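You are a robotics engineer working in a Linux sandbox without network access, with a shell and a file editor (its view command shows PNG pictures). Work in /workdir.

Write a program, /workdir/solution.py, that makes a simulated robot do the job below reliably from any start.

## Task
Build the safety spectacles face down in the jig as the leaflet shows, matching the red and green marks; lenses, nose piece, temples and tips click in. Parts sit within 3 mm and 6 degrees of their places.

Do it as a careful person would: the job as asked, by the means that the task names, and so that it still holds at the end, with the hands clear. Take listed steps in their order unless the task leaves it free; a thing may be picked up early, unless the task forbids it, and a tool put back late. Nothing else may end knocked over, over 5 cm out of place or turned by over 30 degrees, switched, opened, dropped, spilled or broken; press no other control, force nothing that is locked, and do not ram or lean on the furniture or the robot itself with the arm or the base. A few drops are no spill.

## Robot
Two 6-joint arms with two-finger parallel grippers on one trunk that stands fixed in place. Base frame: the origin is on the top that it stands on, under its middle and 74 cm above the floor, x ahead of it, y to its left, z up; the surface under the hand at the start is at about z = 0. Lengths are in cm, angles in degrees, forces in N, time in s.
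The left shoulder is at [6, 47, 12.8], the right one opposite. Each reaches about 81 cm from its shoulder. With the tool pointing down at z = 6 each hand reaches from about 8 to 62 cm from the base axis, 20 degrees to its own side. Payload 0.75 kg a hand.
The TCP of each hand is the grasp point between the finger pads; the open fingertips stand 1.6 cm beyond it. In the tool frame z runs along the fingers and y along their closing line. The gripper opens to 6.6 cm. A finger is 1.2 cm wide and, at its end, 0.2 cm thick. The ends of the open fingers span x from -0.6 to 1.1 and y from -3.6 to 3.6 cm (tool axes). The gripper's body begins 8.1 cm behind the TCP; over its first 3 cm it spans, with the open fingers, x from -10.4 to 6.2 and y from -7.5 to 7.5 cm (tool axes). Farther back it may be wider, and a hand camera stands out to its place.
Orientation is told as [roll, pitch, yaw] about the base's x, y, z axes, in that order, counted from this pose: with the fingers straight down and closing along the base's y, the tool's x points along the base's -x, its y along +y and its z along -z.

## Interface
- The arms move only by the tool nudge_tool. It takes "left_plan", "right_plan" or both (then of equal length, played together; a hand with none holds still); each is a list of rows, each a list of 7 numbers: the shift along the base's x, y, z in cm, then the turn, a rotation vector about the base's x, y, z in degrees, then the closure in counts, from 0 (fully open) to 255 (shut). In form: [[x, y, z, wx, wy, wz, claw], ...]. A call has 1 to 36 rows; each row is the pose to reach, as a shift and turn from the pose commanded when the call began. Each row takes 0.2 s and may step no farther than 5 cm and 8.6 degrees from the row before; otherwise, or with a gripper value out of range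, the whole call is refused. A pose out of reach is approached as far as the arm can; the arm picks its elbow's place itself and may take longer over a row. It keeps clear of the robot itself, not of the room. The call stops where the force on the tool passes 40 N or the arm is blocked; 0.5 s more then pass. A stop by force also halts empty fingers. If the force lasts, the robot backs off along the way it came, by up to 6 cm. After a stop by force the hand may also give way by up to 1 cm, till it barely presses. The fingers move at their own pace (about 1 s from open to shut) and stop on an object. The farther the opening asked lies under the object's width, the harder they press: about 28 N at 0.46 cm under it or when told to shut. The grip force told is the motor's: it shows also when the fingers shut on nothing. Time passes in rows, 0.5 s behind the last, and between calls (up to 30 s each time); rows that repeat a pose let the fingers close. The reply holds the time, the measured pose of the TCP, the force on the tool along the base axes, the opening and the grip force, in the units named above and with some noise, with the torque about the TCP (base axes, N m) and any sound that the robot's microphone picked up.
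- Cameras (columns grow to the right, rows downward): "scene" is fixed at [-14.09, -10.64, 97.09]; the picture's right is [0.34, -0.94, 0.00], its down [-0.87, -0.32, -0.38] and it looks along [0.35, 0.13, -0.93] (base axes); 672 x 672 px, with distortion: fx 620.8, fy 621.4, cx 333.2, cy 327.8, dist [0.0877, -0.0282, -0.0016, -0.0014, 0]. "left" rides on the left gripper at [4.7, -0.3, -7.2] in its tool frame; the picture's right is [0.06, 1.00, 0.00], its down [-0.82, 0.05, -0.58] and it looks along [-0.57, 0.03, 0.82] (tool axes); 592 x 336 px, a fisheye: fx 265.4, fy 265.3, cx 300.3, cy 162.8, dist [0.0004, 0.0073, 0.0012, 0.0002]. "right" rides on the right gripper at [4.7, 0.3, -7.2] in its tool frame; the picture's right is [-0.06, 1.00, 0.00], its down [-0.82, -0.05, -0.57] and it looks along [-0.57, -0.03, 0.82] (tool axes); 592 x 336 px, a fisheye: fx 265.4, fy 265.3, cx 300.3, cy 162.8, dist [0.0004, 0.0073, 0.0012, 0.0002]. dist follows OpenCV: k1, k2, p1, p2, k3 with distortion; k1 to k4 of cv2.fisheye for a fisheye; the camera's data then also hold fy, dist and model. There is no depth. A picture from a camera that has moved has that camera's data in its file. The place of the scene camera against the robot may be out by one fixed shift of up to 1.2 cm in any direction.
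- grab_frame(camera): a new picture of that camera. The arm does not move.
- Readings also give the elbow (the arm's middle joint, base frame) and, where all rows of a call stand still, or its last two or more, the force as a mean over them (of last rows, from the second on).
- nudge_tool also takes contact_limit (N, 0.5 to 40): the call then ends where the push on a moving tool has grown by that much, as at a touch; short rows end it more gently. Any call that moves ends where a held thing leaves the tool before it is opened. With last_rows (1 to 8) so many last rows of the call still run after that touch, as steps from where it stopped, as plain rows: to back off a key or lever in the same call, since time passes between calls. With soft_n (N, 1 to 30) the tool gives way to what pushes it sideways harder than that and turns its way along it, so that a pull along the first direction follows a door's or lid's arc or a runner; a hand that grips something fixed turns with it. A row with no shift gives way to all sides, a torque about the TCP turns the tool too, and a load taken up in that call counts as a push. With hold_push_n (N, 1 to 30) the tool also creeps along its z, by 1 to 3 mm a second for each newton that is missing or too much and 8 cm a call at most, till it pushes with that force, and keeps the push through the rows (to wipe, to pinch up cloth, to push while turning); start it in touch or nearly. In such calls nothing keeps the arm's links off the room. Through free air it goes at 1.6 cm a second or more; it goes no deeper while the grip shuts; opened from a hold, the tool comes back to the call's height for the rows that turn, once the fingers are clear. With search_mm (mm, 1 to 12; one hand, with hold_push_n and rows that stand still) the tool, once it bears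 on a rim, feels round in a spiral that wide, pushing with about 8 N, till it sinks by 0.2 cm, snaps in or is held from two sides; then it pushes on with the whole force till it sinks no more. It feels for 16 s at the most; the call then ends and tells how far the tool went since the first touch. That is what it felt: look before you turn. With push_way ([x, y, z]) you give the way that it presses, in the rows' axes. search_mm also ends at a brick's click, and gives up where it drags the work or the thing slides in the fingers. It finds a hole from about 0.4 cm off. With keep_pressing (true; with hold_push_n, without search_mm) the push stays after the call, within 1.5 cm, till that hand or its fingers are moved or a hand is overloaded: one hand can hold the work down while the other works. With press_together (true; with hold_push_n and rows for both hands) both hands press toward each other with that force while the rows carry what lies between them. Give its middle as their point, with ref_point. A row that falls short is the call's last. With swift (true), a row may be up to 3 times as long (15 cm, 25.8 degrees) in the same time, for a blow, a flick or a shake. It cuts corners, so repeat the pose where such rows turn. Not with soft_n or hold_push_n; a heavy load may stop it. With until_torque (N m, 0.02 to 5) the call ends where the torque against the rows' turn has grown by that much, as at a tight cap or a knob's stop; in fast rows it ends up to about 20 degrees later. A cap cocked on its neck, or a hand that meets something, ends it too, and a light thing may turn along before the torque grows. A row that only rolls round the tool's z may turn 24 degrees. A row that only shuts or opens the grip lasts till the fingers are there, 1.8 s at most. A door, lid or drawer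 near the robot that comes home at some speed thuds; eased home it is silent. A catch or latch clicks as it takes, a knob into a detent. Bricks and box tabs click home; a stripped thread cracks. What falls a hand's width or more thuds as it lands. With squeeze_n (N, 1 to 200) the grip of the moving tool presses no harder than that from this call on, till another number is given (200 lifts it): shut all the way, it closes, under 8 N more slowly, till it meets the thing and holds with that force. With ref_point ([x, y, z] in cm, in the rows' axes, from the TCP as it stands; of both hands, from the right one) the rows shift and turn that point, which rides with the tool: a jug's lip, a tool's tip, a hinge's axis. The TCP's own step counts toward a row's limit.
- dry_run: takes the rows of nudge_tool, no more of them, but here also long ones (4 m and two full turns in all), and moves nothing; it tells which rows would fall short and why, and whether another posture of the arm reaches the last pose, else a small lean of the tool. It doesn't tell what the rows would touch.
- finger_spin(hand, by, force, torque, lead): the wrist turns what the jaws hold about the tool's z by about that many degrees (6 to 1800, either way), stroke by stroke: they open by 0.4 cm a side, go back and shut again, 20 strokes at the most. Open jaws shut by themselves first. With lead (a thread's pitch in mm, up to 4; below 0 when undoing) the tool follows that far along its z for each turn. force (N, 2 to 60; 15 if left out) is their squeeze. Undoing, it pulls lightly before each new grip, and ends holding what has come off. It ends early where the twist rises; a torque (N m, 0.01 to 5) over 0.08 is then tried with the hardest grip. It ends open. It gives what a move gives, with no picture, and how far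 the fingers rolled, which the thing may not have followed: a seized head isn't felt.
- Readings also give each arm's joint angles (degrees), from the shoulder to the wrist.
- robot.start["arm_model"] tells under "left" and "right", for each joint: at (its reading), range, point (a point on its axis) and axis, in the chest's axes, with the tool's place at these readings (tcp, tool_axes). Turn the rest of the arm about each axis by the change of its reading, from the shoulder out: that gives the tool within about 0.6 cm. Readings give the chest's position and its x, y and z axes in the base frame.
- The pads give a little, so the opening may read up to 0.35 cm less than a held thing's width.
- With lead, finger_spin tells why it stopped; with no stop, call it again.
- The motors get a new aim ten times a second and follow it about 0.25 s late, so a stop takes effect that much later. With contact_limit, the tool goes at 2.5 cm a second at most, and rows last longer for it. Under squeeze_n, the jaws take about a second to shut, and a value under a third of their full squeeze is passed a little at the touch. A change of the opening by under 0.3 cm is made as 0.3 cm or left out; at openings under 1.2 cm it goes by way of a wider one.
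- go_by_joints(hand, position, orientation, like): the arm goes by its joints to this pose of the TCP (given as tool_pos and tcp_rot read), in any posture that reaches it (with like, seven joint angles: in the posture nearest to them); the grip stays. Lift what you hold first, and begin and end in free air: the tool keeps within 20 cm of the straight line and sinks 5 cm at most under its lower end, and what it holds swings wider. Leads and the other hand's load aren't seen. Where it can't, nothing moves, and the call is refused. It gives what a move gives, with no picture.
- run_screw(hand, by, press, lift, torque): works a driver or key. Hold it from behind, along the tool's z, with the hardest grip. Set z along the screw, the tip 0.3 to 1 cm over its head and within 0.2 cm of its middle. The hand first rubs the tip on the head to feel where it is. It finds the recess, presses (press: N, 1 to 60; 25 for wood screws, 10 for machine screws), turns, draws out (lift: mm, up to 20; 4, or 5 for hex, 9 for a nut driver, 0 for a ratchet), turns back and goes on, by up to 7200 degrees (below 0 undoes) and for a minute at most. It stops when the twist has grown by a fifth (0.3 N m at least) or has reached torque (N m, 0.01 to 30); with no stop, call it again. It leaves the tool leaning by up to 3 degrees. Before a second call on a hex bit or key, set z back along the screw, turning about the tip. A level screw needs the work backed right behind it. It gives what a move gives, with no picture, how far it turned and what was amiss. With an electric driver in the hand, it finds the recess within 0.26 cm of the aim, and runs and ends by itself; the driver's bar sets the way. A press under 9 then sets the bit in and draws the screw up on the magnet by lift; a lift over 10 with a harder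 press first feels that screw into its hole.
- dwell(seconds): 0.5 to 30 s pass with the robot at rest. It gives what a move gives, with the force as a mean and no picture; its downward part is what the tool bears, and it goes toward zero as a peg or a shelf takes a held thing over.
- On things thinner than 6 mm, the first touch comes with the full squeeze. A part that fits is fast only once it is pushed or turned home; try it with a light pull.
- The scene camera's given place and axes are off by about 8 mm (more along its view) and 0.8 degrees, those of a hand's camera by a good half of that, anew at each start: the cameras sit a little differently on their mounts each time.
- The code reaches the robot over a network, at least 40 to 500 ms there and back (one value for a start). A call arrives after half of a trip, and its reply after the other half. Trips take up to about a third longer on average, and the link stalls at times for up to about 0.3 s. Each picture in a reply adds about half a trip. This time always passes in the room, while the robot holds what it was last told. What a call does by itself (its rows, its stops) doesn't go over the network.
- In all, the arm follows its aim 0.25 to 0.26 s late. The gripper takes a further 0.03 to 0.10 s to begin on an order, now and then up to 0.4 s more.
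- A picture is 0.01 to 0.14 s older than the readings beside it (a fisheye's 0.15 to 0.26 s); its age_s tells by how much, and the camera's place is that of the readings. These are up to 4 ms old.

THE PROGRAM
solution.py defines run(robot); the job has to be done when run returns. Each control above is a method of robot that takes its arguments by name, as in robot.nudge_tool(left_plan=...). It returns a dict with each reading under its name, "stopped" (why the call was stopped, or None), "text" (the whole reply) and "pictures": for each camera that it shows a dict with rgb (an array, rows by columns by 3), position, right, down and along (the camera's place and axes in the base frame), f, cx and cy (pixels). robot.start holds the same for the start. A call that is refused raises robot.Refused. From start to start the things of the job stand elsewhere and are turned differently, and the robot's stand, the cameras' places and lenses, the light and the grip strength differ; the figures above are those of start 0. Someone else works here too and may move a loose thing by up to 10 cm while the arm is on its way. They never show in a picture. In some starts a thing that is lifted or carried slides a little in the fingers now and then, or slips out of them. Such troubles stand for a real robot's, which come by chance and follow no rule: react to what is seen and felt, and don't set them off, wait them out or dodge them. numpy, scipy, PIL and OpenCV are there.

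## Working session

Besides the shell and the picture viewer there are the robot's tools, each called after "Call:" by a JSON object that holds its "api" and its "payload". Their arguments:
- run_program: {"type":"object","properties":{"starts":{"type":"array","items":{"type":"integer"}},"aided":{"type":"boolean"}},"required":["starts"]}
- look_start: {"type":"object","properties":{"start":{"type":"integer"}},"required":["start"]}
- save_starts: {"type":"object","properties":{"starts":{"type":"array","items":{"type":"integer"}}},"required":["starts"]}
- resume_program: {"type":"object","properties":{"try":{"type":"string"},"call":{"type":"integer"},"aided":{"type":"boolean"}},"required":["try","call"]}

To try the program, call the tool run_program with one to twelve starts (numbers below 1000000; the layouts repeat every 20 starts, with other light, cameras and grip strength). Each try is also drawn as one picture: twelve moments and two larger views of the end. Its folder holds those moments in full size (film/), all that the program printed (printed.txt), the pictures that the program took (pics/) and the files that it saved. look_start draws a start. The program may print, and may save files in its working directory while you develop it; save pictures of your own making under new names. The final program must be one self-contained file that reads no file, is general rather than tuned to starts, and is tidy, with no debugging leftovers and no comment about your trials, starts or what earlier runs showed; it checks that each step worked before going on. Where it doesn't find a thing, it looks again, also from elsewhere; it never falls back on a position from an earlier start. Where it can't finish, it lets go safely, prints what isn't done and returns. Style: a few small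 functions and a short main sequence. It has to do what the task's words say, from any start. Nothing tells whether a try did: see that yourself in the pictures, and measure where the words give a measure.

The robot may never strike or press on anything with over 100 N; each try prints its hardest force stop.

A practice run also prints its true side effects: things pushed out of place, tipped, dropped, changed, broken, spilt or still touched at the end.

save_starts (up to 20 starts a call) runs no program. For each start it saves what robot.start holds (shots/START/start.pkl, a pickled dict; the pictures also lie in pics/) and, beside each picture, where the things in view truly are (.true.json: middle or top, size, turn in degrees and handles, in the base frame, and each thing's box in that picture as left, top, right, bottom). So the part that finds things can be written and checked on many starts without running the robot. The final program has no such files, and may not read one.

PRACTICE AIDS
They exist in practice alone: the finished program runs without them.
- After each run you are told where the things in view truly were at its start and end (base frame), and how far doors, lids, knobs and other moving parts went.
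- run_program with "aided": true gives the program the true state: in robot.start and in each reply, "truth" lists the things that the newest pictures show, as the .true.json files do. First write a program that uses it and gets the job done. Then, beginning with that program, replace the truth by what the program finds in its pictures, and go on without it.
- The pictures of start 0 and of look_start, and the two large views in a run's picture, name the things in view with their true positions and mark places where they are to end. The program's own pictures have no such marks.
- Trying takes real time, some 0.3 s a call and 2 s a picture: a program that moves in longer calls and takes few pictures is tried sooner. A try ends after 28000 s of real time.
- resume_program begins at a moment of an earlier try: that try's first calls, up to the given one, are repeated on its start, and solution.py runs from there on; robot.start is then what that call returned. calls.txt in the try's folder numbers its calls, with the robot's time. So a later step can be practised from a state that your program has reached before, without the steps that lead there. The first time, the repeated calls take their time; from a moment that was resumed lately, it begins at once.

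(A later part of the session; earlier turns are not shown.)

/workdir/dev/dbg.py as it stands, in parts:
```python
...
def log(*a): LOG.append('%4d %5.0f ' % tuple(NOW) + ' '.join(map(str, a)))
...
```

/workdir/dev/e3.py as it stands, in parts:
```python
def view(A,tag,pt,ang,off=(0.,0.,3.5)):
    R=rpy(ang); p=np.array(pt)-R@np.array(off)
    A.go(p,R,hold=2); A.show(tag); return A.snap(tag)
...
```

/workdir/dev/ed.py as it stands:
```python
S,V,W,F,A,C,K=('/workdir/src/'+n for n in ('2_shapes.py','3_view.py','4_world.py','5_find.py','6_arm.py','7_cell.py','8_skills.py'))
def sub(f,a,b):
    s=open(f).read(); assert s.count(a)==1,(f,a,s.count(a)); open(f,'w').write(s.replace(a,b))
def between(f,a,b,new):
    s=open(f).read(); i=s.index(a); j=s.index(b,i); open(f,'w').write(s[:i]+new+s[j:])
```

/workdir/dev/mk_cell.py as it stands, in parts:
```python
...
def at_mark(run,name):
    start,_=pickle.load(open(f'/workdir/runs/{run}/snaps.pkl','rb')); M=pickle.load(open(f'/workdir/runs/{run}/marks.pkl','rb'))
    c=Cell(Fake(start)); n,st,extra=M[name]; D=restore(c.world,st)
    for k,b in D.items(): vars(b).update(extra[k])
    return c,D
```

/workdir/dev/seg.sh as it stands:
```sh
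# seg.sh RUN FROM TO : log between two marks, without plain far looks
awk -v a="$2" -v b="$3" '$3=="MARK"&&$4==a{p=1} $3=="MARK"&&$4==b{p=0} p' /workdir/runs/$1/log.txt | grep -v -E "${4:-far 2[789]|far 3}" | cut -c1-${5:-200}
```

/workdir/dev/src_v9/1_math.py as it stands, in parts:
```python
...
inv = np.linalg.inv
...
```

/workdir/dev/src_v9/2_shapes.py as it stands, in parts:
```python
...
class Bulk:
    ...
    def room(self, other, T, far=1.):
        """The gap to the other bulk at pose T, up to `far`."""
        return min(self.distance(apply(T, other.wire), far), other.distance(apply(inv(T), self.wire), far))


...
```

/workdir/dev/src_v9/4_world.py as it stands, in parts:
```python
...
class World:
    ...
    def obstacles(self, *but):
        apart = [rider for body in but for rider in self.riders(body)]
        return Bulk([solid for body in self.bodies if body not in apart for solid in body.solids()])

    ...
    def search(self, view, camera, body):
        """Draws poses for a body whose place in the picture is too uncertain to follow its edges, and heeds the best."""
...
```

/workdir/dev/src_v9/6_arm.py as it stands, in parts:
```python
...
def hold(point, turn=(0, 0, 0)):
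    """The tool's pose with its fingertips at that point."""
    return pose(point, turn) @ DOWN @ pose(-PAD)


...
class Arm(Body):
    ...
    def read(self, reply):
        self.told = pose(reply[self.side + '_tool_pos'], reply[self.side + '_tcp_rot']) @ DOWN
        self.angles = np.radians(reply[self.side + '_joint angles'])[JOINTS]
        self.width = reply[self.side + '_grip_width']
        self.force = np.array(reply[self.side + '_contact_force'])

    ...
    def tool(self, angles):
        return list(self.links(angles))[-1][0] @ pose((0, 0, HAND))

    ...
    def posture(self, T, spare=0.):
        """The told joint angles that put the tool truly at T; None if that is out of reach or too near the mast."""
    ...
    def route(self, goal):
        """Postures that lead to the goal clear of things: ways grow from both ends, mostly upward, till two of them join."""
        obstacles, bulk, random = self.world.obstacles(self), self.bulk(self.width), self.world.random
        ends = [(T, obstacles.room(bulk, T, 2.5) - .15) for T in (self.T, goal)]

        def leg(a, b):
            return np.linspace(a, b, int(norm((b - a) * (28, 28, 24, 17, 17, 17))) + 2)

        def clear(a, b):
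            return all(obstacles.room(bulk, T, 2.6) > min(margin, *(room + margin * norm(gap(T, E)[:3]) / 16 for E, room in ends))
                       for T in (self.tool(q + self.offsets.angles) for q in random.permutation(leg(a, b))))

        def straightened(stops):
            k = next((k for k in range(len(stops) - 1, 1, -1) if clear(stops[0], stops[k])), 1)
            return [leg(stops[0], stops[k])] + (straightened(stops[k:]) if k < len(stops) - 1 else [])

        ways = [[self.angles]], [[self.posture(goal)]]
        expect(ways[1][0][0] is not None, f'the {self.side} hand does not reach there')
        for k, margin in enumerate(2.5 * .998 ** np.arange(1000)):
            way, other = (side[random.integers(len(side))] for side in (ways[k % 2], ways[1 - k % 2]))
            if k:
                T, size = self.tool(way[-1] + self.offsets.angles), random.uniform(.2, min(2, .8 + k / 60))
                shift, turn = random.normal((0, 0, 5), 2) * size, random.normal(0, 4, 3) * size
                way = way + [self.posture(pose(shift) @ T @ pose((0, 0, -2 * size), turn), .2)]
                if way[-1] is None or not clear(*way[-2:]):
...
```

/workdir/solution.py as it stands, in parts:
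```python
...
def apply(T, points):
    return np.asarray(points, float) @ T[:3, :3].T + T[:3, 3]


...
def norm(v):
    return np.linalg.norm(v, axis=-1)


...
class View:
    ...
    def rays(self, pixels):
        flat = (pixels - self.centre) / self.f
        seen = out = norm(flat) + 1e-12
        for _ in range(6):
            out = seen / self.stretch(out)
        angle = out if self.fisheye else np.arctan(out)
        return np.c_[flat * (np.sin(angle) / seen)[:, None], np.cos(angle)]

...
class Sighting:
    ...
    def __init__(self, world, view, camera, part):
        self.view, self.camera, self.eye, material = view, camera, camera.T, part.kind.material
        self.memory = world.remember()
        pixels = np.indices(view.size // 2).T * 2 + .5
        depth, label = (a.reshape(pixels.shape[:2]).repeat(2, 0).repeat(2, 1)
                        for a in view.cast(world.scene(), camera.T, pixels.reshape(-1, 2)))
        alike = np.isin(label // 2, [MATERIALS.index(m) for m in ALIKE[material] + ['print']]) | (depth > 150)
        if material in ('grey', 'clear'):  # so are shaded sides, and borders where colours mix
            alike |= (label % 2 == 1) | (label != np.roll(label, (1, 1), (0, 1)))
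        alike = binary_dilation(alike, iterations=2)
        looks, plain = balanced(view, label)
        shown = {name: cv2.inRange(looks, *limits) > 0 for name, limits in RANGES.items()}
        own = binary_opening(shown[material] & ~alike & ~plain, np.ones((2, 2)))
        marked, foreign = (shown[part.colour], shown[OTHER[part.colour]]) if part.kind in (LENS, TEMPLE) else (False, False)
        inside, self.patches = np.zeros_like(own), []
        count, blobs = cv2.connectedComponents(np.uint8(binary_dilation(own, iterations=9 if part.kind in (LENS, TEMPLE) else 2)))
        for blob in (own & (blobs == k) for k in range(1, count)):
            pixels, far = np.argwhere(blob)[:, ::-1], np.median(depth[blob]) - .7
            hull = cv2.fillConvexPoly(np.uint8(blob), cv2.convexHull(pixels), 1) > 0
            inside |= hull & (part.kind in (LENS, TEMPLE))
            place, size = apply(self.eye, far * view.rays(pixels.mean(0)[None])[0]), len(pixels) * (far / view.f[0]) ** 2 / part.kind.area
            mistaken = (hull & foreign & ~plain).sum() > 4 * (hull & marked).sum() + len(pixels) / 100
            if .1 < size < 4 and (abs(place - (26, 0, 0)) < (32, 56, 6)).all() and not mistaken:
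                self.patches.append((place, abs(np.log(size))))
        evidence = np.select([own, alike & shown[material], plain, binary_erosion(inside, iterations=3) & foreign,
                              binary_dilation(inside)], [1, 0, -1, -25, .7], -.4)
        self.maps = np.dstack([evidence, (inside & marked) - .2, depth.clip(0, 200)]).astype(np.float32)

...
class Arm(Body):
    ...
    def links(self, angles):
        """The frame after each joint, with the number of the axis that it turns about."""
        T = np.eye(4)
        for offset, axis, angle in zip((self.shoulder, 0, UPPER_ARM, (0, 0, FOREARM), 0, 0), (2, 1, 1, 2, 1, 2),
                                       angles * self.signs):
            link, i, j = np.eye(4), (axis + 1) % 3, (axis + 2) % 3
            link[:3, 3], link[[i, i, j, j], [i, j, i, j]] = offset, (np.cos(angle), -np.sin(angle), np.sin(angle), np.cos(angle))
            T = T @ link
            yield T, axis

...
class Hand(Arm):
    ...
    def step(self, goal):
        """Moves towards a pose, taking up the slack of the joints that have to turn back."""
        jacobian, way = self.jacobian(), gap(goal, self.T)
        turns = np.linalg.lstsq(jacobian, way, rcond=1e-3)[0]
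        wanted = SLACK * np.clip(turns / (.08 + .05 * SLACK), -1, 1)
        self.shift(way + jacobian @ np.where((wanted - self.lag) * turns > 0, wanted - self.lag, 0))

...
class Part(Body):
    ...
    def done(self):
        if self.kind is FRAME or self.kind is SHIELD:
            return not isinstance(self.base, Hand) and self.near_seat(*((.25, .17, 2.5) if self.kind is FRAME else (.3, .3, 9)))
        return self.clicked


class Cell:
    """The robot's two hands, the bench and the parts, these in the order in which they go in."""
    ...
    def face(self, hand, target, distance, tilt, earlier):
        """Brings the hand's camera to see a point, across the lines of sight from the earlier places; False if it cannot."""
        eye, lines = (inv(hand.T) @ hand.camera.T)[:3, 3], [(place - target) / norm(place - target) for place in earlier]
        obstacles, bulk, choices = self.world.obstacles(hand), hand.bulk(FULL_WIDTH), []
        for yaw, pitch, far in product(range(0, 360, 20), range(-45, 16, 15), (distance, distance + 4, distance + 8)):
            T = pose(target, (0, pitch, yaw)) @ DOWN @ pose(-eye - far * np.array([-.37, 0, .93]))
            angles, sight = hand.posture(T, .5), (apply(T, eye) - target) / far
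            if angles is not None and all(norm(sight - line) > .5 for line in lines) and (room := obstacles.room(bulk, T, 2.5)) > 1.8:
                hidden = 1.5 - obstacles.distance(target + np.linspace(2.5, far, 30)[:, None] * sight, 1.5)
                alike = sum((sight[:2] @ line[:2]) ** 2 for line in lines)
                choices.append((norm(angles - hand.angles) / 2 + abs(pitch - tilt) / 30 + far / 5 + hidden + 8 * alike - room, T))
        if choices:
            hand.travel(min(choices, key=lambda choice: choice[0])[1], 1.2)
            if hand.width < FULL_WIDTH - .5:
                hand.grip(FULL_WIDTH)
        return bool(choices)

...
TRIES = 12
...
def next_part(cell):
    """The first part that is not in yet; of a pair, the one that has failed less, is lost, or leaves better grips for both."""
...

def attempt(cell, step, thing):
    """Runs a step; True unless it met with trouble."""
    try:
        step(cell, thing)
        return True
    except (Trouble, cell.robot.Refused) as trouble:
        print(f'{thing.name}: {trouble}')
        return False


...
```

```bash
cd /workdir; export OMP_NUM_THREADS=1 OPENBLAS_NUM_THREADS=1; python - <<'E'
exec(open('/workdir/dev/ed.py').read())
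sub(A,"""        ends = [(T, obstacles.room(bulk, T, 2.5) - .15) for T in (self.T, goal)]

""","""        ends = [(T, obstacles.room(bulk, T, 2.5) - .15) for T in (self.T, goal)]
        rest = inv(self.tool(self.angles + self.offsets.angles)) @ self.T  # what the joints' offsets leave unexplained

        def placed(angles):
            return self.tool(angles + self.offsets.angles) @ rest

""")
sub(A,"for T in (self.tool(q + self.offsets.angles) for q in random.permutation(leg(a, b))))","for T in map(placed, random.permutation(leg(a, b))))")
sub(A,"[[self.posture(goal)]]","[[self.posture(goal @ inv(rest))]]")
E
sed -n '/def route/,/no clear way/p' src/6_arm.py
cat > /tmp/t8.py <<'E'
exec(open('/workdir/dev/mk_cell.py').read())
import time
for run,mk in (('039_start122','redtem0'),('037_start106','redtip1'),('037_start106','redtip3'),('037_start106','greshi0'),('037_start101','gretip0')):
  c,D=at_mark(run,mk); h=c.hands[1]; out=[]
  for seed in range(4):
    c.world.random=np.random.default_rng(seed); t=time.time()
    try: r=h.route(hold((27,-44,24),(0,0,20))); out.append('%d %.1fs'%(len(r),time.time()-t))
    except Trouble as e: out.append('FAIL %.1fs'%(time.time()-t))
  print(run,mk,out)
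E
python /tmp/t8.py
```

```text
    def route(self, goal):
        """Postures that lead to the goal clear of things: ways grow from both ends, mostly upward, till two of them join."""
        obstacles, bulk, random = self.world.obstacles(self), self.bulk(self.width), self.world.random
        ends = [(T, obstacles.room(bulk, T, 2.5) - .15) for T in (self.T, goal)]
        rest = inv(self.tool(self.angles + self.offsets.angles)) @ self.T  # what the joints' offsets leave unexplained

        def placed(angles):
            return self.tool(angles + self.offsets.angles) @ rest

        def leg(a, b):
            return np.linspace(a, b, int(norm((b - a) * (28, 28, 24, 17, 17, 17))) + 2)

        def clear(a, b):
            return all(obstacles.room(bulk, T, 2.6) > min(margin, *(room + margin * norm(gap(T, E)[:3]) / 16 for E, room in ends))
                       for T in map(placed, random.permutation(leg(a, b))))

        def straightened(stops):
            k = next((k for k in range(len(stops) - 1, 1, -1) if clear(stops[0], stops[k])), 1)
            return [leg(stops[0], stops[k])] + (straightened(stops[k:]) if k < len(stops) - 1 else [])

        ways = [[self.angles]], [[self.posture(goal @ inv(rest))]]
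        expect(ways[1][0][0] is not None, f'the {self.side} hand does not reach there')
        for k, margin in enumerate(2.5 * .998 ** np.arange(1000)):
            way, other = (side[random.integers(len(side))] for side in (ways[k % 2], ways[1 - k % 2]))
            if k:
                T, size = self.tool(way[-1] + self.offsets.angles), random.uniform(.2, min(2, .8 + k / 60))
                shift, turn = random.normal((0, 0, 5), 2) * size, random.normal(0, 4, 3) * size
                way = way + [self.posture(pose(shift) @ T @ pose((0, 0, -2 * size), turn), .2)]
                if way[-1] is None or not clear(*way[-2:]):
                    continue
                ways[k % 2].append(way)
            if clear(way[-1], other[-1]):
                return np.vstack(straightened((way + other[::-1])[::(1, -1)[k % 2]]))
        raise Trouble(f'no clear way for the {self.side} hand')
039_start122 redtem0 ['54 0.3s', '59 0.4s', '55 0.4s', '60 0.4s']
037_start106 redtip1 ['40 0.1s', '40 0.1s', '40 0.1s', '40 0.1s']
037_start106 redtip3 ['40 0.1s', '40 0.1s', '40 0.1s', '40 0.1s']
037_start106 greshi0 ['43 0.3s', '43 0.2s', '52 0.1s', '43 0.3s']
037_start101 gretip0 ['51 0.1s', '51 0.1s', '51 0.1s', '51 0.1s']
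```

```bash
cd /workdir; sh dev/seg.sh 039_start127 nospie0 gretem0 'sink|look|face|recognise' 200 | head -90; grep -n "MARK" runs/039_start127/log.txt | tr '\n' ' '
```

```text
 261   397 MARK nospie0
 269   423   examine False nospie [ -3.94 -30.06  -2.22   0.03  -0.07  -0.05] (err [ -9.64 -24.96   0.84] tilt 38 yaw -170.0 z 1.0) [ -4.65 -38.62   0.63]
 301   532   examine True nospie [  4.65  -6.06  -2.95 -39.25   5.91 -85.56] (err [ 0.1  -0.04  0.09] tilt 38 yaw -170.0 z 1.0) [37.35  1.72  0.5 ]
 316   572    go True 2 [ 0.09 -0.08  0.06  0.14  0.1   0.02] [-4. -6.  0.]
 321   577   take nospie [  4.71  -5.81   0.45 -39.46   6.81 -85.05] (err [-0.05 -0.09  0.  ] tilt 38 yaw -170.0 z 4.5) inhand [ 0.13 -0.02  0.07  0.29 -1.04  0.5 ] grip right STAGE w2.97 open 4.4 [ -
 341   610   set_down nospie [-13.18   2.07  -3.09   0.17  -0.83 -30.82] (err [ 0.36 -0.3   0.15] tilt 14 yaw -115.0 z 0.8)
 341   610 END nospie False [-13.18   2.07  -3.09   0.17  -0.83 -30.82] (err [ 0.36 -0.3   0.15] tilt 14 yaw -115.0 z 0.8) frame [-0.05  0.04  0.04 -0.02  0.09  0.16] (err [-0.02  0.13  0.  ] tilt 0 y
 341   610 MARK nospie1
 353   652   examine True nospie [-13.36   2.43  -2.93   0.56 -14.22 -25.33] (err [ 0.07 -0.    0.08] tilt 14 yaw -115.0 z 0.8) [18.74  9.16  1.  ]
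 362   678    go True 1 [ 0.06  0.05  0.01  0.01 -0.38  0.02] [-0. -2.  2.]
 368   684   take nospie [-13.34   2.61   0.2    0.6  -13.36 -24.9 ] (err [-0.11 -0.03 -0.19] tilt 14 yaw -115.0 z 4.3) inhand [ 0.18 -0.04  0.35 -0.03 -0.13  0.17] grip left direct w1.52 open 2.9 [  
 408   734   hover nospie [-0.02  0.09  0.79 -1.2  -1.04 -0.93] (err [-0.01 -0.08  0.11] tilt 3 yaw -91.0 z 4.7)
 425   748   plug l w1.50 nospie [ 0.09 -0.09  0.29 -3.79 -3.   -1.31] (err [ 0.09 -0.04  0.08] tilt 6 yaw -92.0 z 4.2)
 449   767   hover nospie [-0.07  0.11  0.74  0.55  1.92  0.17] (err [0.07 0.01 0.11] tilt 1 yaw -90.0 z 4.7)
 469   783    !! None stopped in row 1 (left hand): the force on the tool passed its limit at 43 N (the readings are from after the stop); the commanded pose is now the measured one
 469   783   plug l w1.50 nospie [ 0.02 -0.02  0.27 -2.45 -0.23 -0.09] (err [-0.06  0.    0.11] tilt 4 yaw -90.0 z 4.2)
 504   810   hover nospie [-0.08  0.22  0.75 -0.67  1.04  0.31] (err [0.04 0.02 0.01] tilt 2 yaw -90.0 z 4.8)
 524   826   plug l w1.50 nospie [ 0.1  -0.03  0.2  -3.45 -1.13 -0.  ] (err [ 0.11 -0.01  0.03] tilt 5 yaw -91.0 z 4.2)
 548   848   hover nospie [-0.05  0.11  0.61 -0.08 -0.11  0.3 ] (err [0.1  0.06 0.05] tilt 3 yaw -88.0 z 5.0)
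 568   864   plug l w1.50 nospie [ 0.08 -0.22  0.25 -4.26 -2.67  0.02] (err [ 0.1  -0.21  0.03] tilt 3 yaw -89.0 z 4.6)
 576   869   hover TROUBLE it cannot be brought to its seat like this
 576   869 TROUBLE nose piece it cannot be brought to its seat like this
 576   869 END nospie False [ 0.06 -0.44  3.35 -0.24 -0.19 -0.76] (err [0.   0.12 0.07] tilt 2 yaw -89.0 z 7.7) frame [-0.49  0.77  0.44  2.43  1.44  2.65] (err [0.05 0.03 0.  ] tilt 3 yaw -87.0 z 4.0
 577   872   recover nospie [ 0.07 -0.49  3.52 -0.42 -0.09 -0.98] (err [-0.08  0.08  0.14] tilt 2 yaw -89.0 z 7.8)
 577   872 MARK nospie2
 592   896   set_down nospie [-12.07   8.91  -4.02   0.18  -3.55 -64.51] (err [ 0.14 -0.16  0.25] tilt 14 yaw -152.0 z 0.8)
 592   896 END nospie False [-12.07   8.91  -4.02   0.18  -3.55 -64.51] (err [ 0.14 -0.16  0.25] tilt 14 yaw -152.0 z 0.8) frame [-0.49  0.77  0.44  2.43  1.43  2.66] (err [0.05 0.04 0.  ] tilt 3 yaw 
 592   896 MARK fra1
 608   922    go True 4 [-0.06  0.06  0.05 -0.28 -0.22 -0.4 ] [ 1. -2. -0.]
 614   928   take fra [-0.48  0.8   3.81  2.52  3.2   2.83] (err [-0.04  0.17 -0.23] tilt 3 yaw -87.0 z 7.6) inhand [-0.11 -0.06 -0.03 -1.77 -0.02 -0.12] grip left direct w1.26 open 2.7 [  1.   -0.   
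 637   959   hover fra [ 0.    0.08  0.78  0.01 -0.31 -0.1 ] (err [0.02 0.17 0.03] tilt 2 yaw -90.0 z 4.3)
 641   962   lay l w1.22 fra [ 0.07 -0.09  0.57 -0.3  -0.51 -0.07] (err [0.08 0.1  0.03] tilt 2 yaw -90.0 z 4.1)
 650   970   leave fra [ 0.    0.05  0.05 -0.03  0.83  0.26] (err [0.03 0.13 0.01] tilt 0 yaw -90.0 z 3.6)
 650   970 END fra True [0.   0.05 0.   0.   0.   0.26] (err [ 0.03  0.13 -0.04] tilt 0 yaw -90.0 z 3.6) frame [0.   0.05 0.   0.   0.   0.26] (err [ 0.03  0.13 -0.04] tilt 0 yaw -90.0 z 3.6)
 650   970 MARK nospie3
 662  1011   examine True nospie [-13.17   9.46  -2.97  -0.46 -13.27 -62.41] (err [-0.04 -0.03  0.04] tilt 14 yaw -152.0 z 0.8) [18.89 16.36  1.  ]
 676  1037    go True 7 [ 0.05  0.04 -0.   -0.02  0.14  0.15] [ 1. -4. -3.]
 682  1043   take nospie [-13.13   9.47   0.6   -0.14 -13.1  -62.58] (err [-0.01 -0.04  0.01] tilt 14 yaw -153.0 z 4.4) inhand [ 0.19 -0.07  0.02  0.07  0.24  0.38] grip left direct w1.52 open 2.9 [  
 720  1090   hover nospie [-0.02  0.08  0.74 -0.93 -0.06 -0.06] (err [ 0.   -0.01  0.18] tilt 1 yaw -90.0 z 4.6)
 737  1103    !! snap None
 737  1103   plug l w1.50 nospie [ 0.09 -0.12  0.11 -3.42 -1.82 -0.55] (err [ 0.   -0.09  0.12] tilt 1 yaw -90.0 z 4.0)
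 744  1108   leave nospie [ 0.01  0.    0.02  0.07  0.42 -0.16] (err [-0.06 -0.09  0.07] tilt 0 yaw -91.0 z 4.0)
 744  1108 END nospie True [ 0.01  0.    0.02  0.07  0.42 -0.16] (err [-0.06 -0.09  0.07] tilt 0 yaw -91.0 z 4.0) frame [-0.05  0.06  0.02 -0.07 -0.05 -0.17] (err [ 0.08  0.16 -0.02] tilt 0 yaw -90.0 
 744  1108 MARK redtem0
 757  1137    go True 3 [0.05 0.04 0.03 0.08 0.2  0.09] [-4.  7.  0.]
 762  1142   take redtem [  4.35 -25.05   0.92  -1.43   0.4    0.04] (err [-0.06  0.1  -0.01] tilt 1 yaw -91.0 z 9.9) inhand [-0.09 -0.04  0.15 -0.25  2.36  0.42] grip left direct w0.88 open 2.3 [ -0.
 801  1196   hover redtem [-0.04  0.02  1.04  0.1   0.42 -1.39] (err [ 0.   -0.07  0.07] tilt 0 yaw -90.0 z 9.9)
 813  1205    !! snap None
 813  1205   plug l w0.78 redtem [ 0.09 -0.14  0.   -1.23 -0.18 -1.44] (err [ 0.08 -0.1   0.03] tilt 1 yaw -90.0 z 8.9)
 820  1211   leave redtem [-0.02 -0.01 -0.    0.03  0.78 -0.23] (err [0.03 0.   0.02] tilt 0 yaw -90.0 z 8.9)
 820  1211 END redtem True [-0.02 -0.01 -0.    0.03  0.78 -0.23] (err [0.03 0.   0.02] tilt 0 yaw -90.0 z 8.9) frame [ 0.03 -0.01  0.04 -0.06  0.06  0.05] (err [ 0.06  0.08 -0.01] tilt 0 yaw -90.0 z 3
10:  12    40 MARK fra0 33:  68   108 MARK redlen0 85: 165   256 MARK grelen0 137: 261   397 MARK nospie0 189: 341   610 MARK nospie1 267: 577   872 MARK nospie2 273: 592   896 MARK fra1 296: 650   970 MARK nospie3 336: 744  1108 MARK redtem0 359: 820  1211 MARK gretem0 382: 886  1295 MARK greshi0 406: 972  1414 MARK redshi0 430:1078  1540 MARK redtip0 453:1170  1666 MARK gretip0 
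```

```bash
cd /workdir; python - <<'E'
import glob,re,numpy as np
rows=[]
for f in sorted(glob.glob('runs/03[5-9]_start*/log.txt')):
    L=open(f).read().split('\n'); seq=[]; snap=False; lastsink=''
    for l in L:
        if '!! snap' in l: snap=True
        if '    sink' in l: lastsink=l
        m=re.search(r'plug ([lr]) w([\d.]+) nospie \[([^\]]*)\]',l)
        if m:
            v=np.array(m.group(3).split(),float); F=re.search(r'F \[([^\]]*)\]',lastsink).group(1).split()
            seq.append('%s%s z%.2f r%.0f,%.0f F%s'%(m.group(1),'*' if snap else '',v[2],v[3],v[4],F[2][:-1]))
        if ' plug ' in l or 'END' in l: snap=False
    print(f.split('/')[1][1:].replace('_start',' '), int(f.split('start')[1].split('/')[0])%20, ' | '.join(seq[:7]), len(seq))
E
```

```text
35 60 0 r* z0.02 r4,-1 F19 1
35 61 1 l z0.14 r-0,14 F2 | l* z-0.22 r-3,6 F18 2
35 62 2 r* z0.06 r2,2 F20 1
35 63 3 r* z0.05 r3,-2 F19 1
35 64 4 l z0.54 r-0,-0 F8 | l* z0.06 r-2,-6 F22 2
35 69 9 r* z0.01 r1,2 F19 1
35 70 10 r* z0.01 r2,-0 F22 1
35 71 11 r* z0.09 r2,-1 F17 1
35 73 13 r* z0.12 r1,-2 F18 1
35 74 14 r* z0.06 r1,-0 F16 1
35 75 15 l* z0.09 r-2,1 F14 1
35 79 19 r* z0.05 r1,-1 F15 1
36 80 0 r* z0.09 r3,-2 F15 1
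36 81 1 l* z0.07 r-1,-1 F16 1
36 83 3 r z0.54 r-2,6 F7 | r* z0.04 r5,-4 F15 2
36 85 5 l* z0.09 r-0,-0 F19 1
36 86 6 r* z0.03 r-0,-0 F18 1
36 87 7 l* z0.07 r-3,-1 F22 1
36 88 8 r* z0.08 r3,-1 F16 1
36 92 12 l* z0.02 r-2,3 F20 1
36 95 15 l* z0.09 r-1,4 F16 1
36 96 16 l* z0.07 r-1,-1 F14 1
36 97 17 l* z0.07 r-3,2 F22 1
36 98 18 r* z0.10 r2,-1 F21 1
37 100 0 r* z0.11 r3,-1 F18 1
37 101 1 l* z0.10 r-1,4 F19 1
37 104 4 l z0.61 r-0,6 F13 | l* z0.06 r-1,-1 F22 2
37 106 6 r* z0.06 r1,-0 F14 1
37 107 7 l* z0.11 r-2,0 F17 1
37 112 12 l z0.43 r-0,11 F9 | l* z0.08 r-0,-1 F15 2
37 115 15 l* z0.02 r-1,1 F21 1
37 116 16 l z0.33 r-3,0 F2 | l z0.69 r-0,-1 F9 | l z0.19 r-2,-1 F35 | l* z0.15 r-1,-5 F17 4
37 119 19 r* z0.05 r1,-0 F16 1
37 87 7 l* z0.08 r-3,-1 F23 1
37 95 15 l* z0.05 r-3,3 F18 1
37 96 16 l* z0.12 r-1,-0 F17 1
39 122 2 r* z0.10 r1,0 F17 1
39 125 5 l* z-0.03 r-0,1 F21 1
39 127 7 l z0.29 r-4,-3 F37 | l z0.27 r-2,-0 F0 | l z0.20 r-3,-1 F34 | l z0.25 r-4,-3 F38 | l* z0.11 r-3,-2 F21 5
39 130 10 r z0.53 r-0,-22 F7 | r z0.64 r0,-0 F7 | r* z0.06 r2,-4 F18 3
```

```bash
cd /workdir; python - <<'E'
exec(open('/workdir/dev/ed.py').read())
s=open(K).read(); i=s.index('def attempt(')
open(K,'w').write(s[:i]+'''def attempt(cell, step, *things):
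    """Runs a step; True unless it met with trouble."""
    try:
        step(cell, *things)
        return True
    except (Trouble, cell.robot.Refused) as trouble:
        print(*(thing.name + ':' for thing in things), trouble)
        return False


def build(cell):
    """Mounts part after part; if one keeps failing, it is laid down and the work ends."""
    while (part := next_part(cell)) and part.tries + 2 * part.jams < TRIES:
        part.tries += 1
        if not attempt(cell, mount, part):
            attempt(cell, recover, part)
    if part and part.base in cell.hands:
        attempt(cell, set_down, part)


def run(robot):
    cell = Cell(robot)
    if attempt(cell, Cell.settle):
        build(cell)
    for hand in cell.hands:
        attempt(cell, Cell.park, hand)
    missing = [part.name for part in cell.parts if not part.done()]
    print('Not done: ' + ', '.join(missing) if missing else 'The spectacles are built.')
''')
sub(A,"""            link[:3, 3], link[[i, i, j, j], [i, j, i, j]] = offset, (np.cos(angle), -np.sin(angle), np.sin(angle), np.cos(angle))
""","""            link[:3, 3] = offset
            link[[i, i, j, j], [i, j, i, j]] = np.cos(angle), -np.sin(angle), np.sin(angle), np.cos(angle)
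""")
sub(F,"""            place, size = apply(self.eye, far * view.rays(pixels.mean(0)[None])[0]), len(pixels) * (far / view.f[0]) ** 2 / part.kind.area
""","""            place = apply(self.eye, far * view.rays(pixels.mean(0)[None])[0])
            size = len(pixels) * (far / view.f[0]) ** 2 / part.kind.area
""")
sub(C,"""            if angles is not None and all(norm(sight - line) > .5 for line in lines) and (room := obstacles.room(bulk, T, 2.5)) > 1.8:
""","""            fresh = all(norm(sight - line) > .5 for line in lines)
            if angles is not None and fresh and (room := obstacles.room(bulk, T, 2.5)) > 1.8:
""")
E
rm -rf dev/src_v10; cp -r src dev/src_v10; cat src/*.py > solution.py; export OMP_NUM_THREADS=1; python -c "import solution; print('ok')"; awk 'length>130' solution.py; python -m pyflakes solution.py 2>&1 | head; python /tmp/t8.py | head -2
```

```text
ok
    return Shape([('finger', np.vstack([end, waist]) * [1, side, 1], .25), ('finger', np.vstack([waist, root]) * [1, side, 1], 0)])
    """Shuts the fingers; True if they have the part. A wide part may shoot out, so it is squeezed hard only once it is held right."""
        hand.posture(T) is not None and obstacles.room(hand.housing, T) > 0 for T in seat_poses(part, inv(part.T) @ hand.T, slide))
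    """Looks at a part at its seat. Unless it has clicked it must show well there, if need be from more sides, or counts as lost."""
python3.13: No module named pyflakes
039_start122 redtem0 ['54 0.3s', '59 0.4s', '55 0.5s', '60 0.5s']
037_start106 redtip1 ['40 0.1s', '40 0.1s', '40 0.1s', '40 0.1s']
```

Call:
{"api": "run_program", "payload": {"starts": [132,133,134,135,136,137,138,139,140,141,142,145]}}

```text
start 132: the program ran to its end; ended at 1748 s after 870 calls; force stops 0; side effects: none; picture: runs/040_start132/film.png
truly, at the start (base frame, cm): frame front middle [17.5, 27.0, 3.0], turned -90.0 degrees; side shield middle [17.1, -15.5, 3.2], turned -90.0 degrees; side shield middle [17.1, -20.5, 3.2], turned -90.0 degrees; red-dot lens middle [27.0, 32.0, 2.8], turned -90.0 degrees; red-band temple middle [26.0, -15.5, 6.2], turned -90.0 degrees; ear tip middle [24.9, -25.5, 4.0], turned -90.0 degrees; green-dot lens middle [26.5, 22.5, 2.8], turned -88.0 degrees; green-band temple middle [26.0, -20.5, 6.2], turned -90.0 degrees; ear tip middle [24.9, -30.5, 4.0], turned -90.0 degrees; nose piece middle [8.6, 4.8, 0.8], turned -158.0 degrees; leaflet middle [46.2, -6.9, 13.3], turned -106.0 degrees; steel test ball middle [39.0, 29.0, 1.2], turned -90.0 degrees
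truly, at the end (base frame, cm): frame front middle [21.0, 1.9, 3.6], turned -90.0 degrees; side shield middle [20.6, 9.2, 5.9], turned -92.0 degrees; side shield middle [20.6, -5.3, 5.9], turned -91.0 degrees; red-dot lens middle [21.0, 5.7, 3.5], turned -90.0 degrees; red-band temple middle [22.0, 9.1, 8.9], turned -92.0 degrees; ear tip middle [21.1, -5.2, 15.4], turned -91.0 degrees; green-dot lens middle [21.0, -1.8, 3.5], turned -90.0 degrees; green-band temple middle [22.0, -5.3, 8.9], turned -91.0 degrees; ear tip middle [21.2, 9.1, 15.4], turned -90.0 degrees; nose piece middle [21.0, 1.9, 4.0], turned -90.0 degrees; steel test ball middle [39.0, 29.0, 1.2], turned -90.0 degrees
The spectacles are built.

start 133: the program ran to its end; ended at 1571 s after 803 calls; force stops 0; side effects: none; picture: runs/040_start133/film.png
truly, at the start (base frame, cm): frame front middle [22.5, 22.0, 3.0], turned -90.0 degrees; side shield middle [22.1, -20.5, 3.2], turned -90.0 degrees; side shield middle [22.1, -25.5, 3.2], turned -90.0 degrees; red-dot lens middle [32.0, 27.0, 2.8], turned -90.0 degrees; red-band temple middle [31.0, -20.5, 6.2], turned -90.0 degrees; ear tip middle [29.9, -30.5, 4.0], turned -90.0 degrees; green-dot lens middle [31.7, 18.6, 2.6], turned -95.0 degrees; green-band temple middle [31.0, -25.5, 6.2], turned -90.0 degrees; ear tip middle [29.9, -35.5, 4.0], turned -90.0 degrees; nose piece middle [2.8, -10.6, 0.8], turned -126.0 degrees; leaflet middle [54.0, -8.5, 13.3], turned -96.0 degrees; steel test ball middle [44.0, 24.0, 1.2], turned -90.0 degrees
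truly, at the end (base frame, cm): frame front middle [26.0, -3.0, 3.6], turned -90.0 degrees; side shield middle [25.6, 4.1, 5.9], turned -89.0 degrees; side shield middle [25.6, -10.3, 5.9], turned -89.0 degrees; red-dot lens middle [26.0, 0.7, 3.5], turned -90.0 degrees; red-band temple middle [27.0, 4.2, 8.9], turned -89.0 degrees; ear tip middle [26.2, -10.2, 15.4], turned -90.0 degrees; green-dot lens middle [26.0, -6.8, 3.5], turned -90.0 degrees; green-band temple middle [27.0, -10.2, 8.9], turned -89.0 degrees; ear tip middle [26.1, 4.2, 15.4], turned -89.0 degrees; nose piece middle [26.1, -3.0, 4.0], turned -90.0 degrees; steel test ball middle [44.0, 24.0, 1.2], turned -90.0 degrees
The spectacles are built.

start 134: the program ran to its end; ended at 1454 s after 864 calls; force stops 0; side effects: none; picture: runs/040_start134/film.png
truly, at the start (base frame, cm): frame front middle [22.5, 22.0, 3.0], turned -90.0 degrees; side shield middle [22.1, -20.5, 3.2], turned -90.0 degrees; side shield middle [22.1, -25.5, 3.2], turned -90.0 degrees; red-dot lens middle [31.4, 27.4, 2.8], turned -88.0 degrees; red-band temple middle [31.0, -20.5, 6.2], turned -90.0 degrees; ear tip middle [29.9, -30.5, 4.0], turned -90.0 degrees; green-dot lens middle [32.4, 19.2, 2.5], turned -91.0 degrees; green-band temple middle [31.0, -25.5, 6.2], turned -90.0 degrees; ear tip middle [29.9, -35.5, 4.0], turned -90.0 degrees; nose piece middle [8.5, -13.7, 0.8], turned -8.0 degrees; leaflet middle [50.8, -6.1, 13.3], turned -105.0 degrees; steel test ball middle [44.0, 24.0, 1.2], turned -90.0 degrees
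truly, at the end (base frame, cm): frame front middle [25.9, -3.1, 3.6], turned -90.0 degrees; side shield middle [25.5, 4.1, 5.9], turned -88.0 degrees; side shield middle [25.6, -10.2, 5.9], turned -90.0 degrees; red-dot lens middle [25.9, 0.7, 3.5], turned -90.0 degrees; red-band temple middle [26.9, 4.1, 8.9], turned -89.0 degrees; ear tip middle [26.1, -10.2, 15.4], turned -91.0 degrees; green-dot lens middle [26.0, -6.8, 3.5], turned -89.0 degrees; green-band temple middle [27.0, -10.3, 8.9], turned -89.0 degrees; ear tip middle [26.1, 4.1, 15.4], turned -89.0 degrees; nose piece middle [26.0, -3.1, 4.0], turned -89.0 degrees; steel test ball middle [44.0, 24.0, 1.2], turned -90.0 degrees
red lens: it is not in its seat
The spectacles are built.

start 135: the program ran to its end; ended at 1227 s after 885 calls; force stops 0; side effects: none; picture: runs/040_start135/film.png
truly, at the start (base frame, cm): frame front middle [27.5, 32.0, 3.0], turned -90.0 degrees; side shield middle [27.1, -10.5, 3.2], turned -90.0 degrees; side shield middle [27.1, -15.5, 3.2], turned -90.0 degrees; red-dot lens middle [36.2, 35.8, 2.7], turned -91.0 degrees; red-band temple middle [36.0, -10.5, 6.2], turned -90.0 degrees; ear tip middle [34.9, -20.5, 4.0], turned -90.0 degrees; green-dot lens middle [36.6, 28.4, 2.7], turned -89.0 degrees; green-band temple middle [36.0, -15.5, 6.2], turned -90.0 degrees; ear tip middle [34.9, -25.5, 4.0], turned -90.0 degrees; nose piece middle [15.7, 7.7, 0.8], turned -101.0 degrees; steel test ball middle [49.0, 34.0, 1.2], turned -90.0 degrees; leaflet middle [57.6, 4.1, 13.3], turned -100.0 degrees
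truly, at the end (base frame, cm): frame front middle [31.0, 6.9, 3.6], turned -90.0 degrees; side shield middle [30.5, 14.1, 5.9], turned -90.0 degrees; side shield middle [30.7, -0.3, 5.9], turned -88.0 degrees; red-dot lens middle [31.0, 10.7, 3.5], turned -89.0 degrees; red-band temple middle [32.0, 14.1, 8.9], turned -90.0 degrees; ear tip middle [31.2, -0.3, 15.4], turned -86.0 degrees; green-dot lens middle [31.0, 3.2, 3.5], turned -90.0 degrees; green-band temple middle [32.1, -0.3, 8.9], turned -86.0 degrees; ear tip middle [31.1, 14.1, 15.4], turned -90.0 degrees; nose piece middle [31.1, 6.9, 4.0], turned -90.0 degrees; steel test ball middle [49.0, 34.0, 1.2], turned -90.0 degrees
The spectacles are built.

start 136: the program ran to its end; ended at 1948 s after 1069 calls; force stops 0; side effects: none; picture: runs/040_start136/film.png
truly, at the start (base frame, cm): frame front middle [22.5, 32.0, 3.0], turned -90.0 degrees; side shield middle [22.1, -10.5, 3.2], turned -90.0 degrees; side shield middle [22.1, -15.5, 3.2], turned -90.0 degrees; red-dot lens middle [31.6, 36.4, 2.8], turned -88.0 degrees; red-band temple middle [31.0, -10.5, 6.2], turned -90.0 degrees; ear tip middle [29.9, -20.5, 4.0], turned -90.0 degrees; green-dot lens middle [31.7, 30.0, 2.3], turned -90.0 degrees; green-band temple middle [31.0, -15.5, 6.2], turned -90.0 degrees; ear tip middle [29.9, -25.5, 4.0], turned -90.0 degrees; nose piece middle [37.2, -1.2, 0.8], turned 80.0 degrees; leaflet middle [52.6, -3.1, 13.3], turned -90.0 degrees; steel test ball middle [44.0, 34.0, 1.2], turned -90.0 degrees
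truly, at the end (base frame, cm): frame front middle [26.0, 6.9, 3.6], turned -90.0 degrees; side shield middle [25.5, 14.1, 5.9], turned -89.0 degrees; side shield middle [25.6, -0.2, 5.9], turned -90.0 degrees; red-dot lens middle [25.9, 10.7, 3.5], turned -89.0 degrees; red-band temple middle [26.9, 14.2, 8.9], turned -89.0 degrees; ear tip middle [26.2, -0.2, 15.4], turned -89.0 degrees; green-dot lens middle [26.0, 3.2, 3.5], turned -89.0 degrees; green-band temple middle [27.0, -0.2, 8.9], turned -90.0 degrees; ear tip middle [26.0, 14.1, 15.4], turned -90.0 degrees; nose piece middle [26.0, 7.0, 4.0], turned -90.0 degrees; steel test ball middle [44.0, 34.0, 1.2], turned -90.0 degrees
green side shield: it slipped out of the fingers
green side shield: it is nowhere to be seen
The spectacles are built.

start 137: the program ran to its end; ended at 1426 s after 817 calls; force stops 0; side effects: none; picture: runs/040_start137/film.png
truly, at the start (base frame, cm): frame front middle [27.5, 32.0, 3.0], turned -90.0 degrees; side shield middle [27.1, -10.5, 3.2], turned -90.0 degrees; side shield middle [27.1, -15.5, 3.2], turned -90.0 degrees; red-dot lens middle [37.5, 36.0, 2.8], turned -90.0 degrees; red-band temple middle [36.0, -10.5, 6.2], turned -90.0 degrees; ear tip middle [34.9, -20.5, 4.0], turned -90.0 degrees; green-dot lens middle [37.0, 27.0, 2.8], turned -90.0 degrees; green-band temple middle [36.0, -15.5, 6.2], turned -90.0 degrees; ear tip middle [34.9, -25.5, 4.0], turned -90.0 degrees; nose piece middle [21.6, 0.7, 0.8], turned 146.0 degrees; leaflet middle [59.3, -0.9, 13.3], turned -75.0 degrees; steel test ball middle [49.0, 34.0, 1.2], turned -90.0 degrees
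truly, at the end (base frame, cm): frame front middle [31.0, 6.9, 3.6], turned -89.0 degrees; side shield middle [30.5, 14.1, 5.9], turned -89.0 degrees; side shield middle [30.7, -0.2, 5.9], turned -89.0 degrees; red-dot lens middle [30.9, 10.7, 3.5], turned -90.0 degrees; red-band temple middle [31.9, 14.2, 8.9], turned -89.0 degrees; ear tip middle [31.2, -0.2, 15.4], turned -91.0 degrees; green-dot lens middle [31.0, 3.2, 3.5], turned -90.0 degrees; green-band temple middle [32.1, -0.2, 8.9], turned -89.0 degrees; ear tip middle [31.0, 14.1, 15.4], turned -89.0 degrees; nose piece middle [31.0, 6.9, 4.0], turned -89.0 degrees; steel test ball middle [49.0, 34.0, 1.2], turned -90.0 degrees
The spectacles are built.

start 138: the program ran to its end; ended at 1231 s after 807 calls; force stops 0; side effects: none; picture: runs/040_start138/film.png
truly, at the start (base frame, cm): frame front middle [22.5, 27.0, 3.0], turned -90.0 degrees; side shield middle [22.1, -15.5, 3.2], turned -90.0 degrees; side shield middle [22.1, -20.5, 3.2], turned -90.0 degrees; red-dot lens middle [32.0, 32.0, 2.8], turned -90.0 degrees; red-band temple middle [31.0, -15.5, 6.2], turned -90.0 degrees; ear tip middle [29.9, -25.5, 4.0], turned -90.0 degrees; green-dot lens middle [31.9, 22.1, 2.8], turned -90.0 degrees; green-band temple middle [31.0, -20.5, 6.2], turned -90.0 degrees; ear tip middle [29.9, -30.5, 4.0], turned -90.0 degrees; nose piece middle [38.1, -27.1, 0.8], turned -112.0 degrees; leaflet middle [53.1, -7.5, 13.3], turned -86.0 degrees; steel test ball middle [44.0, 29.0, 1.2], turned -90.0 degrees
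truly, at the end (base frame, cm): frame front middle [26.0, 1.9, 3.6], turned -89.0 degrees; side shield middle [25.5, 9.1, 5.9], turned -89.0 degrees; side shield middle [25.7, -5.2, 5.9], turned -92.0 degrees; red-dot lens middle [26.0, 5.7, 3.5], turned -89.0 degrees; red-band temple middle [26.9, 9.2, 8.9], turned -89.0 degrees; ear tip middle [26.2, -5.2, 15.4], turned -92.0 degrees; green-dot lens middle [26.0, -1.8, 3.5], turned -89.0 degrees; green-band temple middle [27.1, -5.2, 8.9], turned -90.0 degrees; ear tip middle [26.1, 9.2, 15.4], turned -90.0 degrees; nose piece middle [26.0, 1.9, 4.0], turned -89.0 degrees; steel test ball middle [44.0, 29.0, 1.2], turned -90.0 degrees
green lens: it slipped out of the fingers
green lens: it slipped out of the fingers
green lens: it slipped out of the fingers
The spectacles are built.

start 139: the program ran to its end; ended at 1304 s after 937 calls; force stops 0; side effects: none; picture: runs/040_start139/film.png
truly, at the start (base frame, cm): frame front middle [27.5, 22.0, 3.0], turned -90.0 degrees; side shield middle [27.1, -20.5, 3.2], turned -90.0 degrees; side shield middle [27.1, -25.5, 3.2], turned -90.0 degrees; red-dot lens middle [37.0, 27.0, 2.8], turned -90.0 degrees; red-band temple middle [36.0, -20.5, 6.2], turned -90.0 degrees; ear tip middle [34.9, -30.5, 4.0], turned -90.0 degrees; green-dot lens middle [36.7, 17.9, 2.8], turned -86.0 degrees; green-band temple middle [36.0, -25.5, 6.2], turned -90.0 degrees; ear tip middle [34.9, -35.5, 4.0], turned -90.0 degrees; nose piece middle [15.1, -9.1, 0.8], turned -17.0 degrees; leaflet middle [57.0, -3.6, 13.3], turned -98.0 degrees
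truly, at the end (base frame, cm): frame front middle [31.0, -3.1, 3.6], turned -90.0 degrees; side shield middle [30.5, 4.1, 5.9], turned -87.0 degrees; side shield middle [30.6, -10.3, 5.9], turned -87.0 degrees; red-dot lens middle [31.0, 0.7, 3.5], turned -90.0 degrees; red-band temple middle [32.0, 4.1, 8.9], turned -87.0 degrees; ear tip middle [31.1, -10.3, 15.4], turned -86.0 degrees; green-dot lens middle [31.0, -6.8, 3.5], turned -90.0 degrees; green-band temple middle [32.0, -10.3, 8.9], turned -87.0 degrees; ear tip middle [31.1, 4.1, 15.4], turned -87.0 degrees; nose piece middle [31.0, -3.1, 4.0], turned -90.0 degrees; steel test ball middle [49.0, 24.0, 1.2], turned -90.0 degrees
The spectacles are built.

start 140: the program ran to its end; ended at 1423 s after 828 calls; force stops 0; side effects: none; picture: runs/040_start140/film.png
truly, at the start (base frame, cm): frame front middle [22.5, 27.0, 3.0], turned -90.0 degrees; side shield middle [22.1, -15.5, 3.2], turned -90.0 degrees; side shield middle [22.1, -20.5, 3.2], turned -90.0 degrees; red-dot lens middle [32.0, 32.0, 2.8], turned -90.0 degrees; red-band temple middle [31.0, -15.5, 6.2], turned -90.0 degrees; ear tip middle [29.9, -25.5, 4.0], turned -90.0 degrees; green-dot lens middle [32.2, 22.0, 2.8], turned -92.0 degrees; green-band temple middle [31.0, -20.5, 6.2], turned -90.0 degrees; ear tip middle [29.9, -30.5, 4.0], turned -90.0 degrees; nose piece middle [30.6, -38.3, 0.8], turned 94.0 degrees; leaflet middle [51.0, -10.6, 13.3], turned -93.0 degrees; steel test ball middle [44.0, 29.0, 1.2], turned -90.0 degrees
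truly, at the end (base frame, cm): frame front middle [26.0, 1.9, 3.6], turned -89.0 degrees; side shield middle [25.5, 9.1, 5.9], turned -90.0 degrees; side shield middle [25.7, -5.3, 5.9], turned -86.0 degrees; red-dot lens middle [25.9, 5.7, 3.5], turned -88.0 degrees; red-band temple middle [26.9, 9.1, 8.9], turned -90.0 degrees; ear tip middle [26.2, -5.3, 15.4], turned -88.0 degrees; green-dot lens middle [26.0, -1.8, 3.5], turned -89.0 degrees; green-band temple middle [27.1, -5.3, 8.9], turned -86.0 degrees; ear tip middle [26.0, 9.1, 15.4], turned -89.0 degrees; nose piece middle [26.0, 1.9, 4.0], turned -89.0 degrees; steel test ball middle [44.0, 29.0, 1.2], turned -90.0 degrees; leaflet middle [51.0, -10.6, 13.3], turned -93.0 degrees
The spectacles are built.

start 141: the program ran to its end; ended at 1450 s after 1042 calls; force stops 0; side effects: none; picture: runs/040_start141/film.png
truly, at the start (base frame, cm): frame front middle [27.5, 32.0, 3.0], turned -90.0 degrees; side shield middle [27.1, -10.5, 3.2], turned -90.0 degrees; side shield middle [27.1, -15.5, 3.2], turned -90.0 degrees; red-dot lens middle [36.9, 36.9, 2.8], turned -90.0 degrees; red-band temple middle [36.0, -10.5, 6.2], turned -90.0 degrees; ear tip middle [34.9, -20.5, 4.0], turned -90.0 degrees; green-dot lens middle [36.8, 29.4, 2.4], turned -101.0 degrees; green-band temple middle [36.0, -15.5, 6.2], turned -90.0 degrees; ear tip middle [34.9, -25.5, 4.0], turned -90.0 degrees; nose piece middle [24.8, -0.4, 1.1], turned 101.0 degrees; leaflet middle [57.1, 9.1, 13.3], turned -78.0 degrees; steel test ball middle [49.0, 34.0, 1.2], turned -90.0 degrees
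truly, at the end (base frame, cm): frame front middle [31.0, 6.9, 3.6], turned -90.0 degrees; side shield middle [30.5, 14.1, 5.9], turned -88.0 degrees; side shield middle [30.6, -0.3, 5.9], turned -86.0 degrees; red-dot lens middle [30.9, 10.7, 3.5], turned -90.0 degrees; red-band temple middle [31.9, 14.1, 8.9], turned -90.0 degrees; ear tip middle [31.2, -0.3, 15.4], turned -88.0 degrees; green-dot lens middle [31.0, 3.2, 3.5], turned -91.0 degrees; green-band temple middle [32.0, -0.3, 8.9], turned -86.0 degrees; ear tip middle [31.1, 14.1, 15.4], turned -89.0 degrees; nose piece middle [31.0, 6.9, 4.0], turned -89.0 degrees; steel test ball middle [49.0, 34.0, 1.2], turned -90.0 degrees
red lens: it is not in its seat
red lens: the fingers missed it
red lens: the fingers missed it
red lens: the fingers missed it
red lens: it slipped out of the fingers
The spectacles are built.

start 142: the program ran to its end; ended at 1687 s after 964 calls; force stops 0; side effects: none; picture: runs/040_start142/film.png
truly, at the start (base frame, cm): frame front middle [28.0, 22.0, 3.0], turned -91.0 degrees; side shield middle [27.1, -20.5, 3.2], turned -90.0 degrees; side shield middle [27.1, -25.5, 3.2], turned -90.0 degrees; red-dot lens middle [37.0, 27.0, 2.8], turned -90.0 degrees; red-band temple middle [36.0, -20.5, 6.2], turned -90.0 degrees; ear tip middle [34.9, -30.5, 4.0], turned -90.0 degrees; green-dot lens middle [37.0, 18.8, 2.6], turned -98.0 degrees; green-band temple middle [36.0, -25.5, 6.2], turned -90.0 degrees; ear tip middle [34.9, -35.5, 4.0], turned -90.0 degrees; nose piece middle [42.7, -44.0, 0.8], turned -57.0 degrees; steel test ball middle [49.0, 24.0, 1.2], turned -90.0 degrees; leaflet middle [52.0, -10.9, 13.3], turned -79.0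 degrees
truly, at the end (base frame, cm): frame front middle [31.0, -2.7, 3.9], turned -92.0 degrees; side shield middle [30.7, 4.4, 6.5], turned -89.0 degrees; side shield middle [30.2, -10.0, 5.9], turned -90.0 degrees; red-dot lens middle [31.1, 1.1, 4.0], turned -91.0 degrees; red-band temple middle [32.0, 4.3, 9.6], turned -90.0 degrees; ear tip middle [30.4, -10.4, 15.4], turned -90.0 degrees; green-dot lens middle [30.8, -6.4, 3.6], turned -92.0 degrees; green-band temple middle [31.5, -10.1, 9.0], turned -90.0 degrees; ear tip middle [30.9, 4.0, 16.0], turned -91.0 degrees; nose piece middle [31.0, -2.7, 4.4], turned -93.0 degrees; steel test ball middle [49.0, 24.0, 1.2], turned -90.0 degrees; leaflet middle [52.0, -10.9, 13.3], turned -79.0 degrees
The spectacles are built.

start 145: the program ran to its end; ended at 1533 s after 877 calls; force stops 0; side effects: none; picture: runs/040_start145/film.png
truly, at the start (base frame, cm): frame front middle [17.5, 32.0, 3.0], turned -90.0 degrees; side shield middle [17.1, -10.5, 3.2], turned -90.0 degrees; side shield middle [17.1, -15.5, 3.2], turned -90.0 degrees; red-dot lens middle [27.0, 36.3, 2.8], turned -89.0 degrees; red-band temple middle [26.0, -10.5, 6.2], turned -90.0 degrees; ear tip middle [24.9, -20.5, 4.0], turned -90.0 degrees; green-dot lens middle [27.2, 28.4, 2.7], turned -84.0 degrees; green-band temple middle [26.0, -15.5, 6.2], turned -90.0 degrees; ear tip middle [24.9, -25.5, 4.0], turned -90.0 degrees; nose piece middle [15.4, -4.2, 1.2], turned -42.0 degrees; leaflet middle [47.4, 3.4, 13.3], turned -103.0 degrees; steel test ball middle [39.0, 34.0, 1.2], turned -90.0 degrees
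truly, at the end (base frame, cm): frame front middle [21.0, 7.0, 3.6], turned -90.0 degrees; side shield middle [20.5, 14.2, 5.9], turned -91.0 degrees; side shield middle [20.6, -0.2, 5.9], turned -89.0 degrees; red-dot lens middle [21.0, 10.7, 3.5], turned -90.0 degrees; red-band temple middle [21.9, 14.2, 8.9], turned -89.0 degrees; ear tip middle [21.2, -0.2, 15.4], turned -89.0 degrees; green-dot lens middle [21.0, 3.2, 3.5], turned -89.0 degrees; green-band temple middle [22.0, -0.2, 8.9], turned -89.0 degrees; ear tip middle [21.1, 14.2, 15.4], turned -90.0 degrees; nose piece middle [21.0, 7.0, 4.0], turned -91.0 degrees; steel test ball middle [39.0, 34.0, 1.2], turned -90.0 degrees
The spectacles are built.
```

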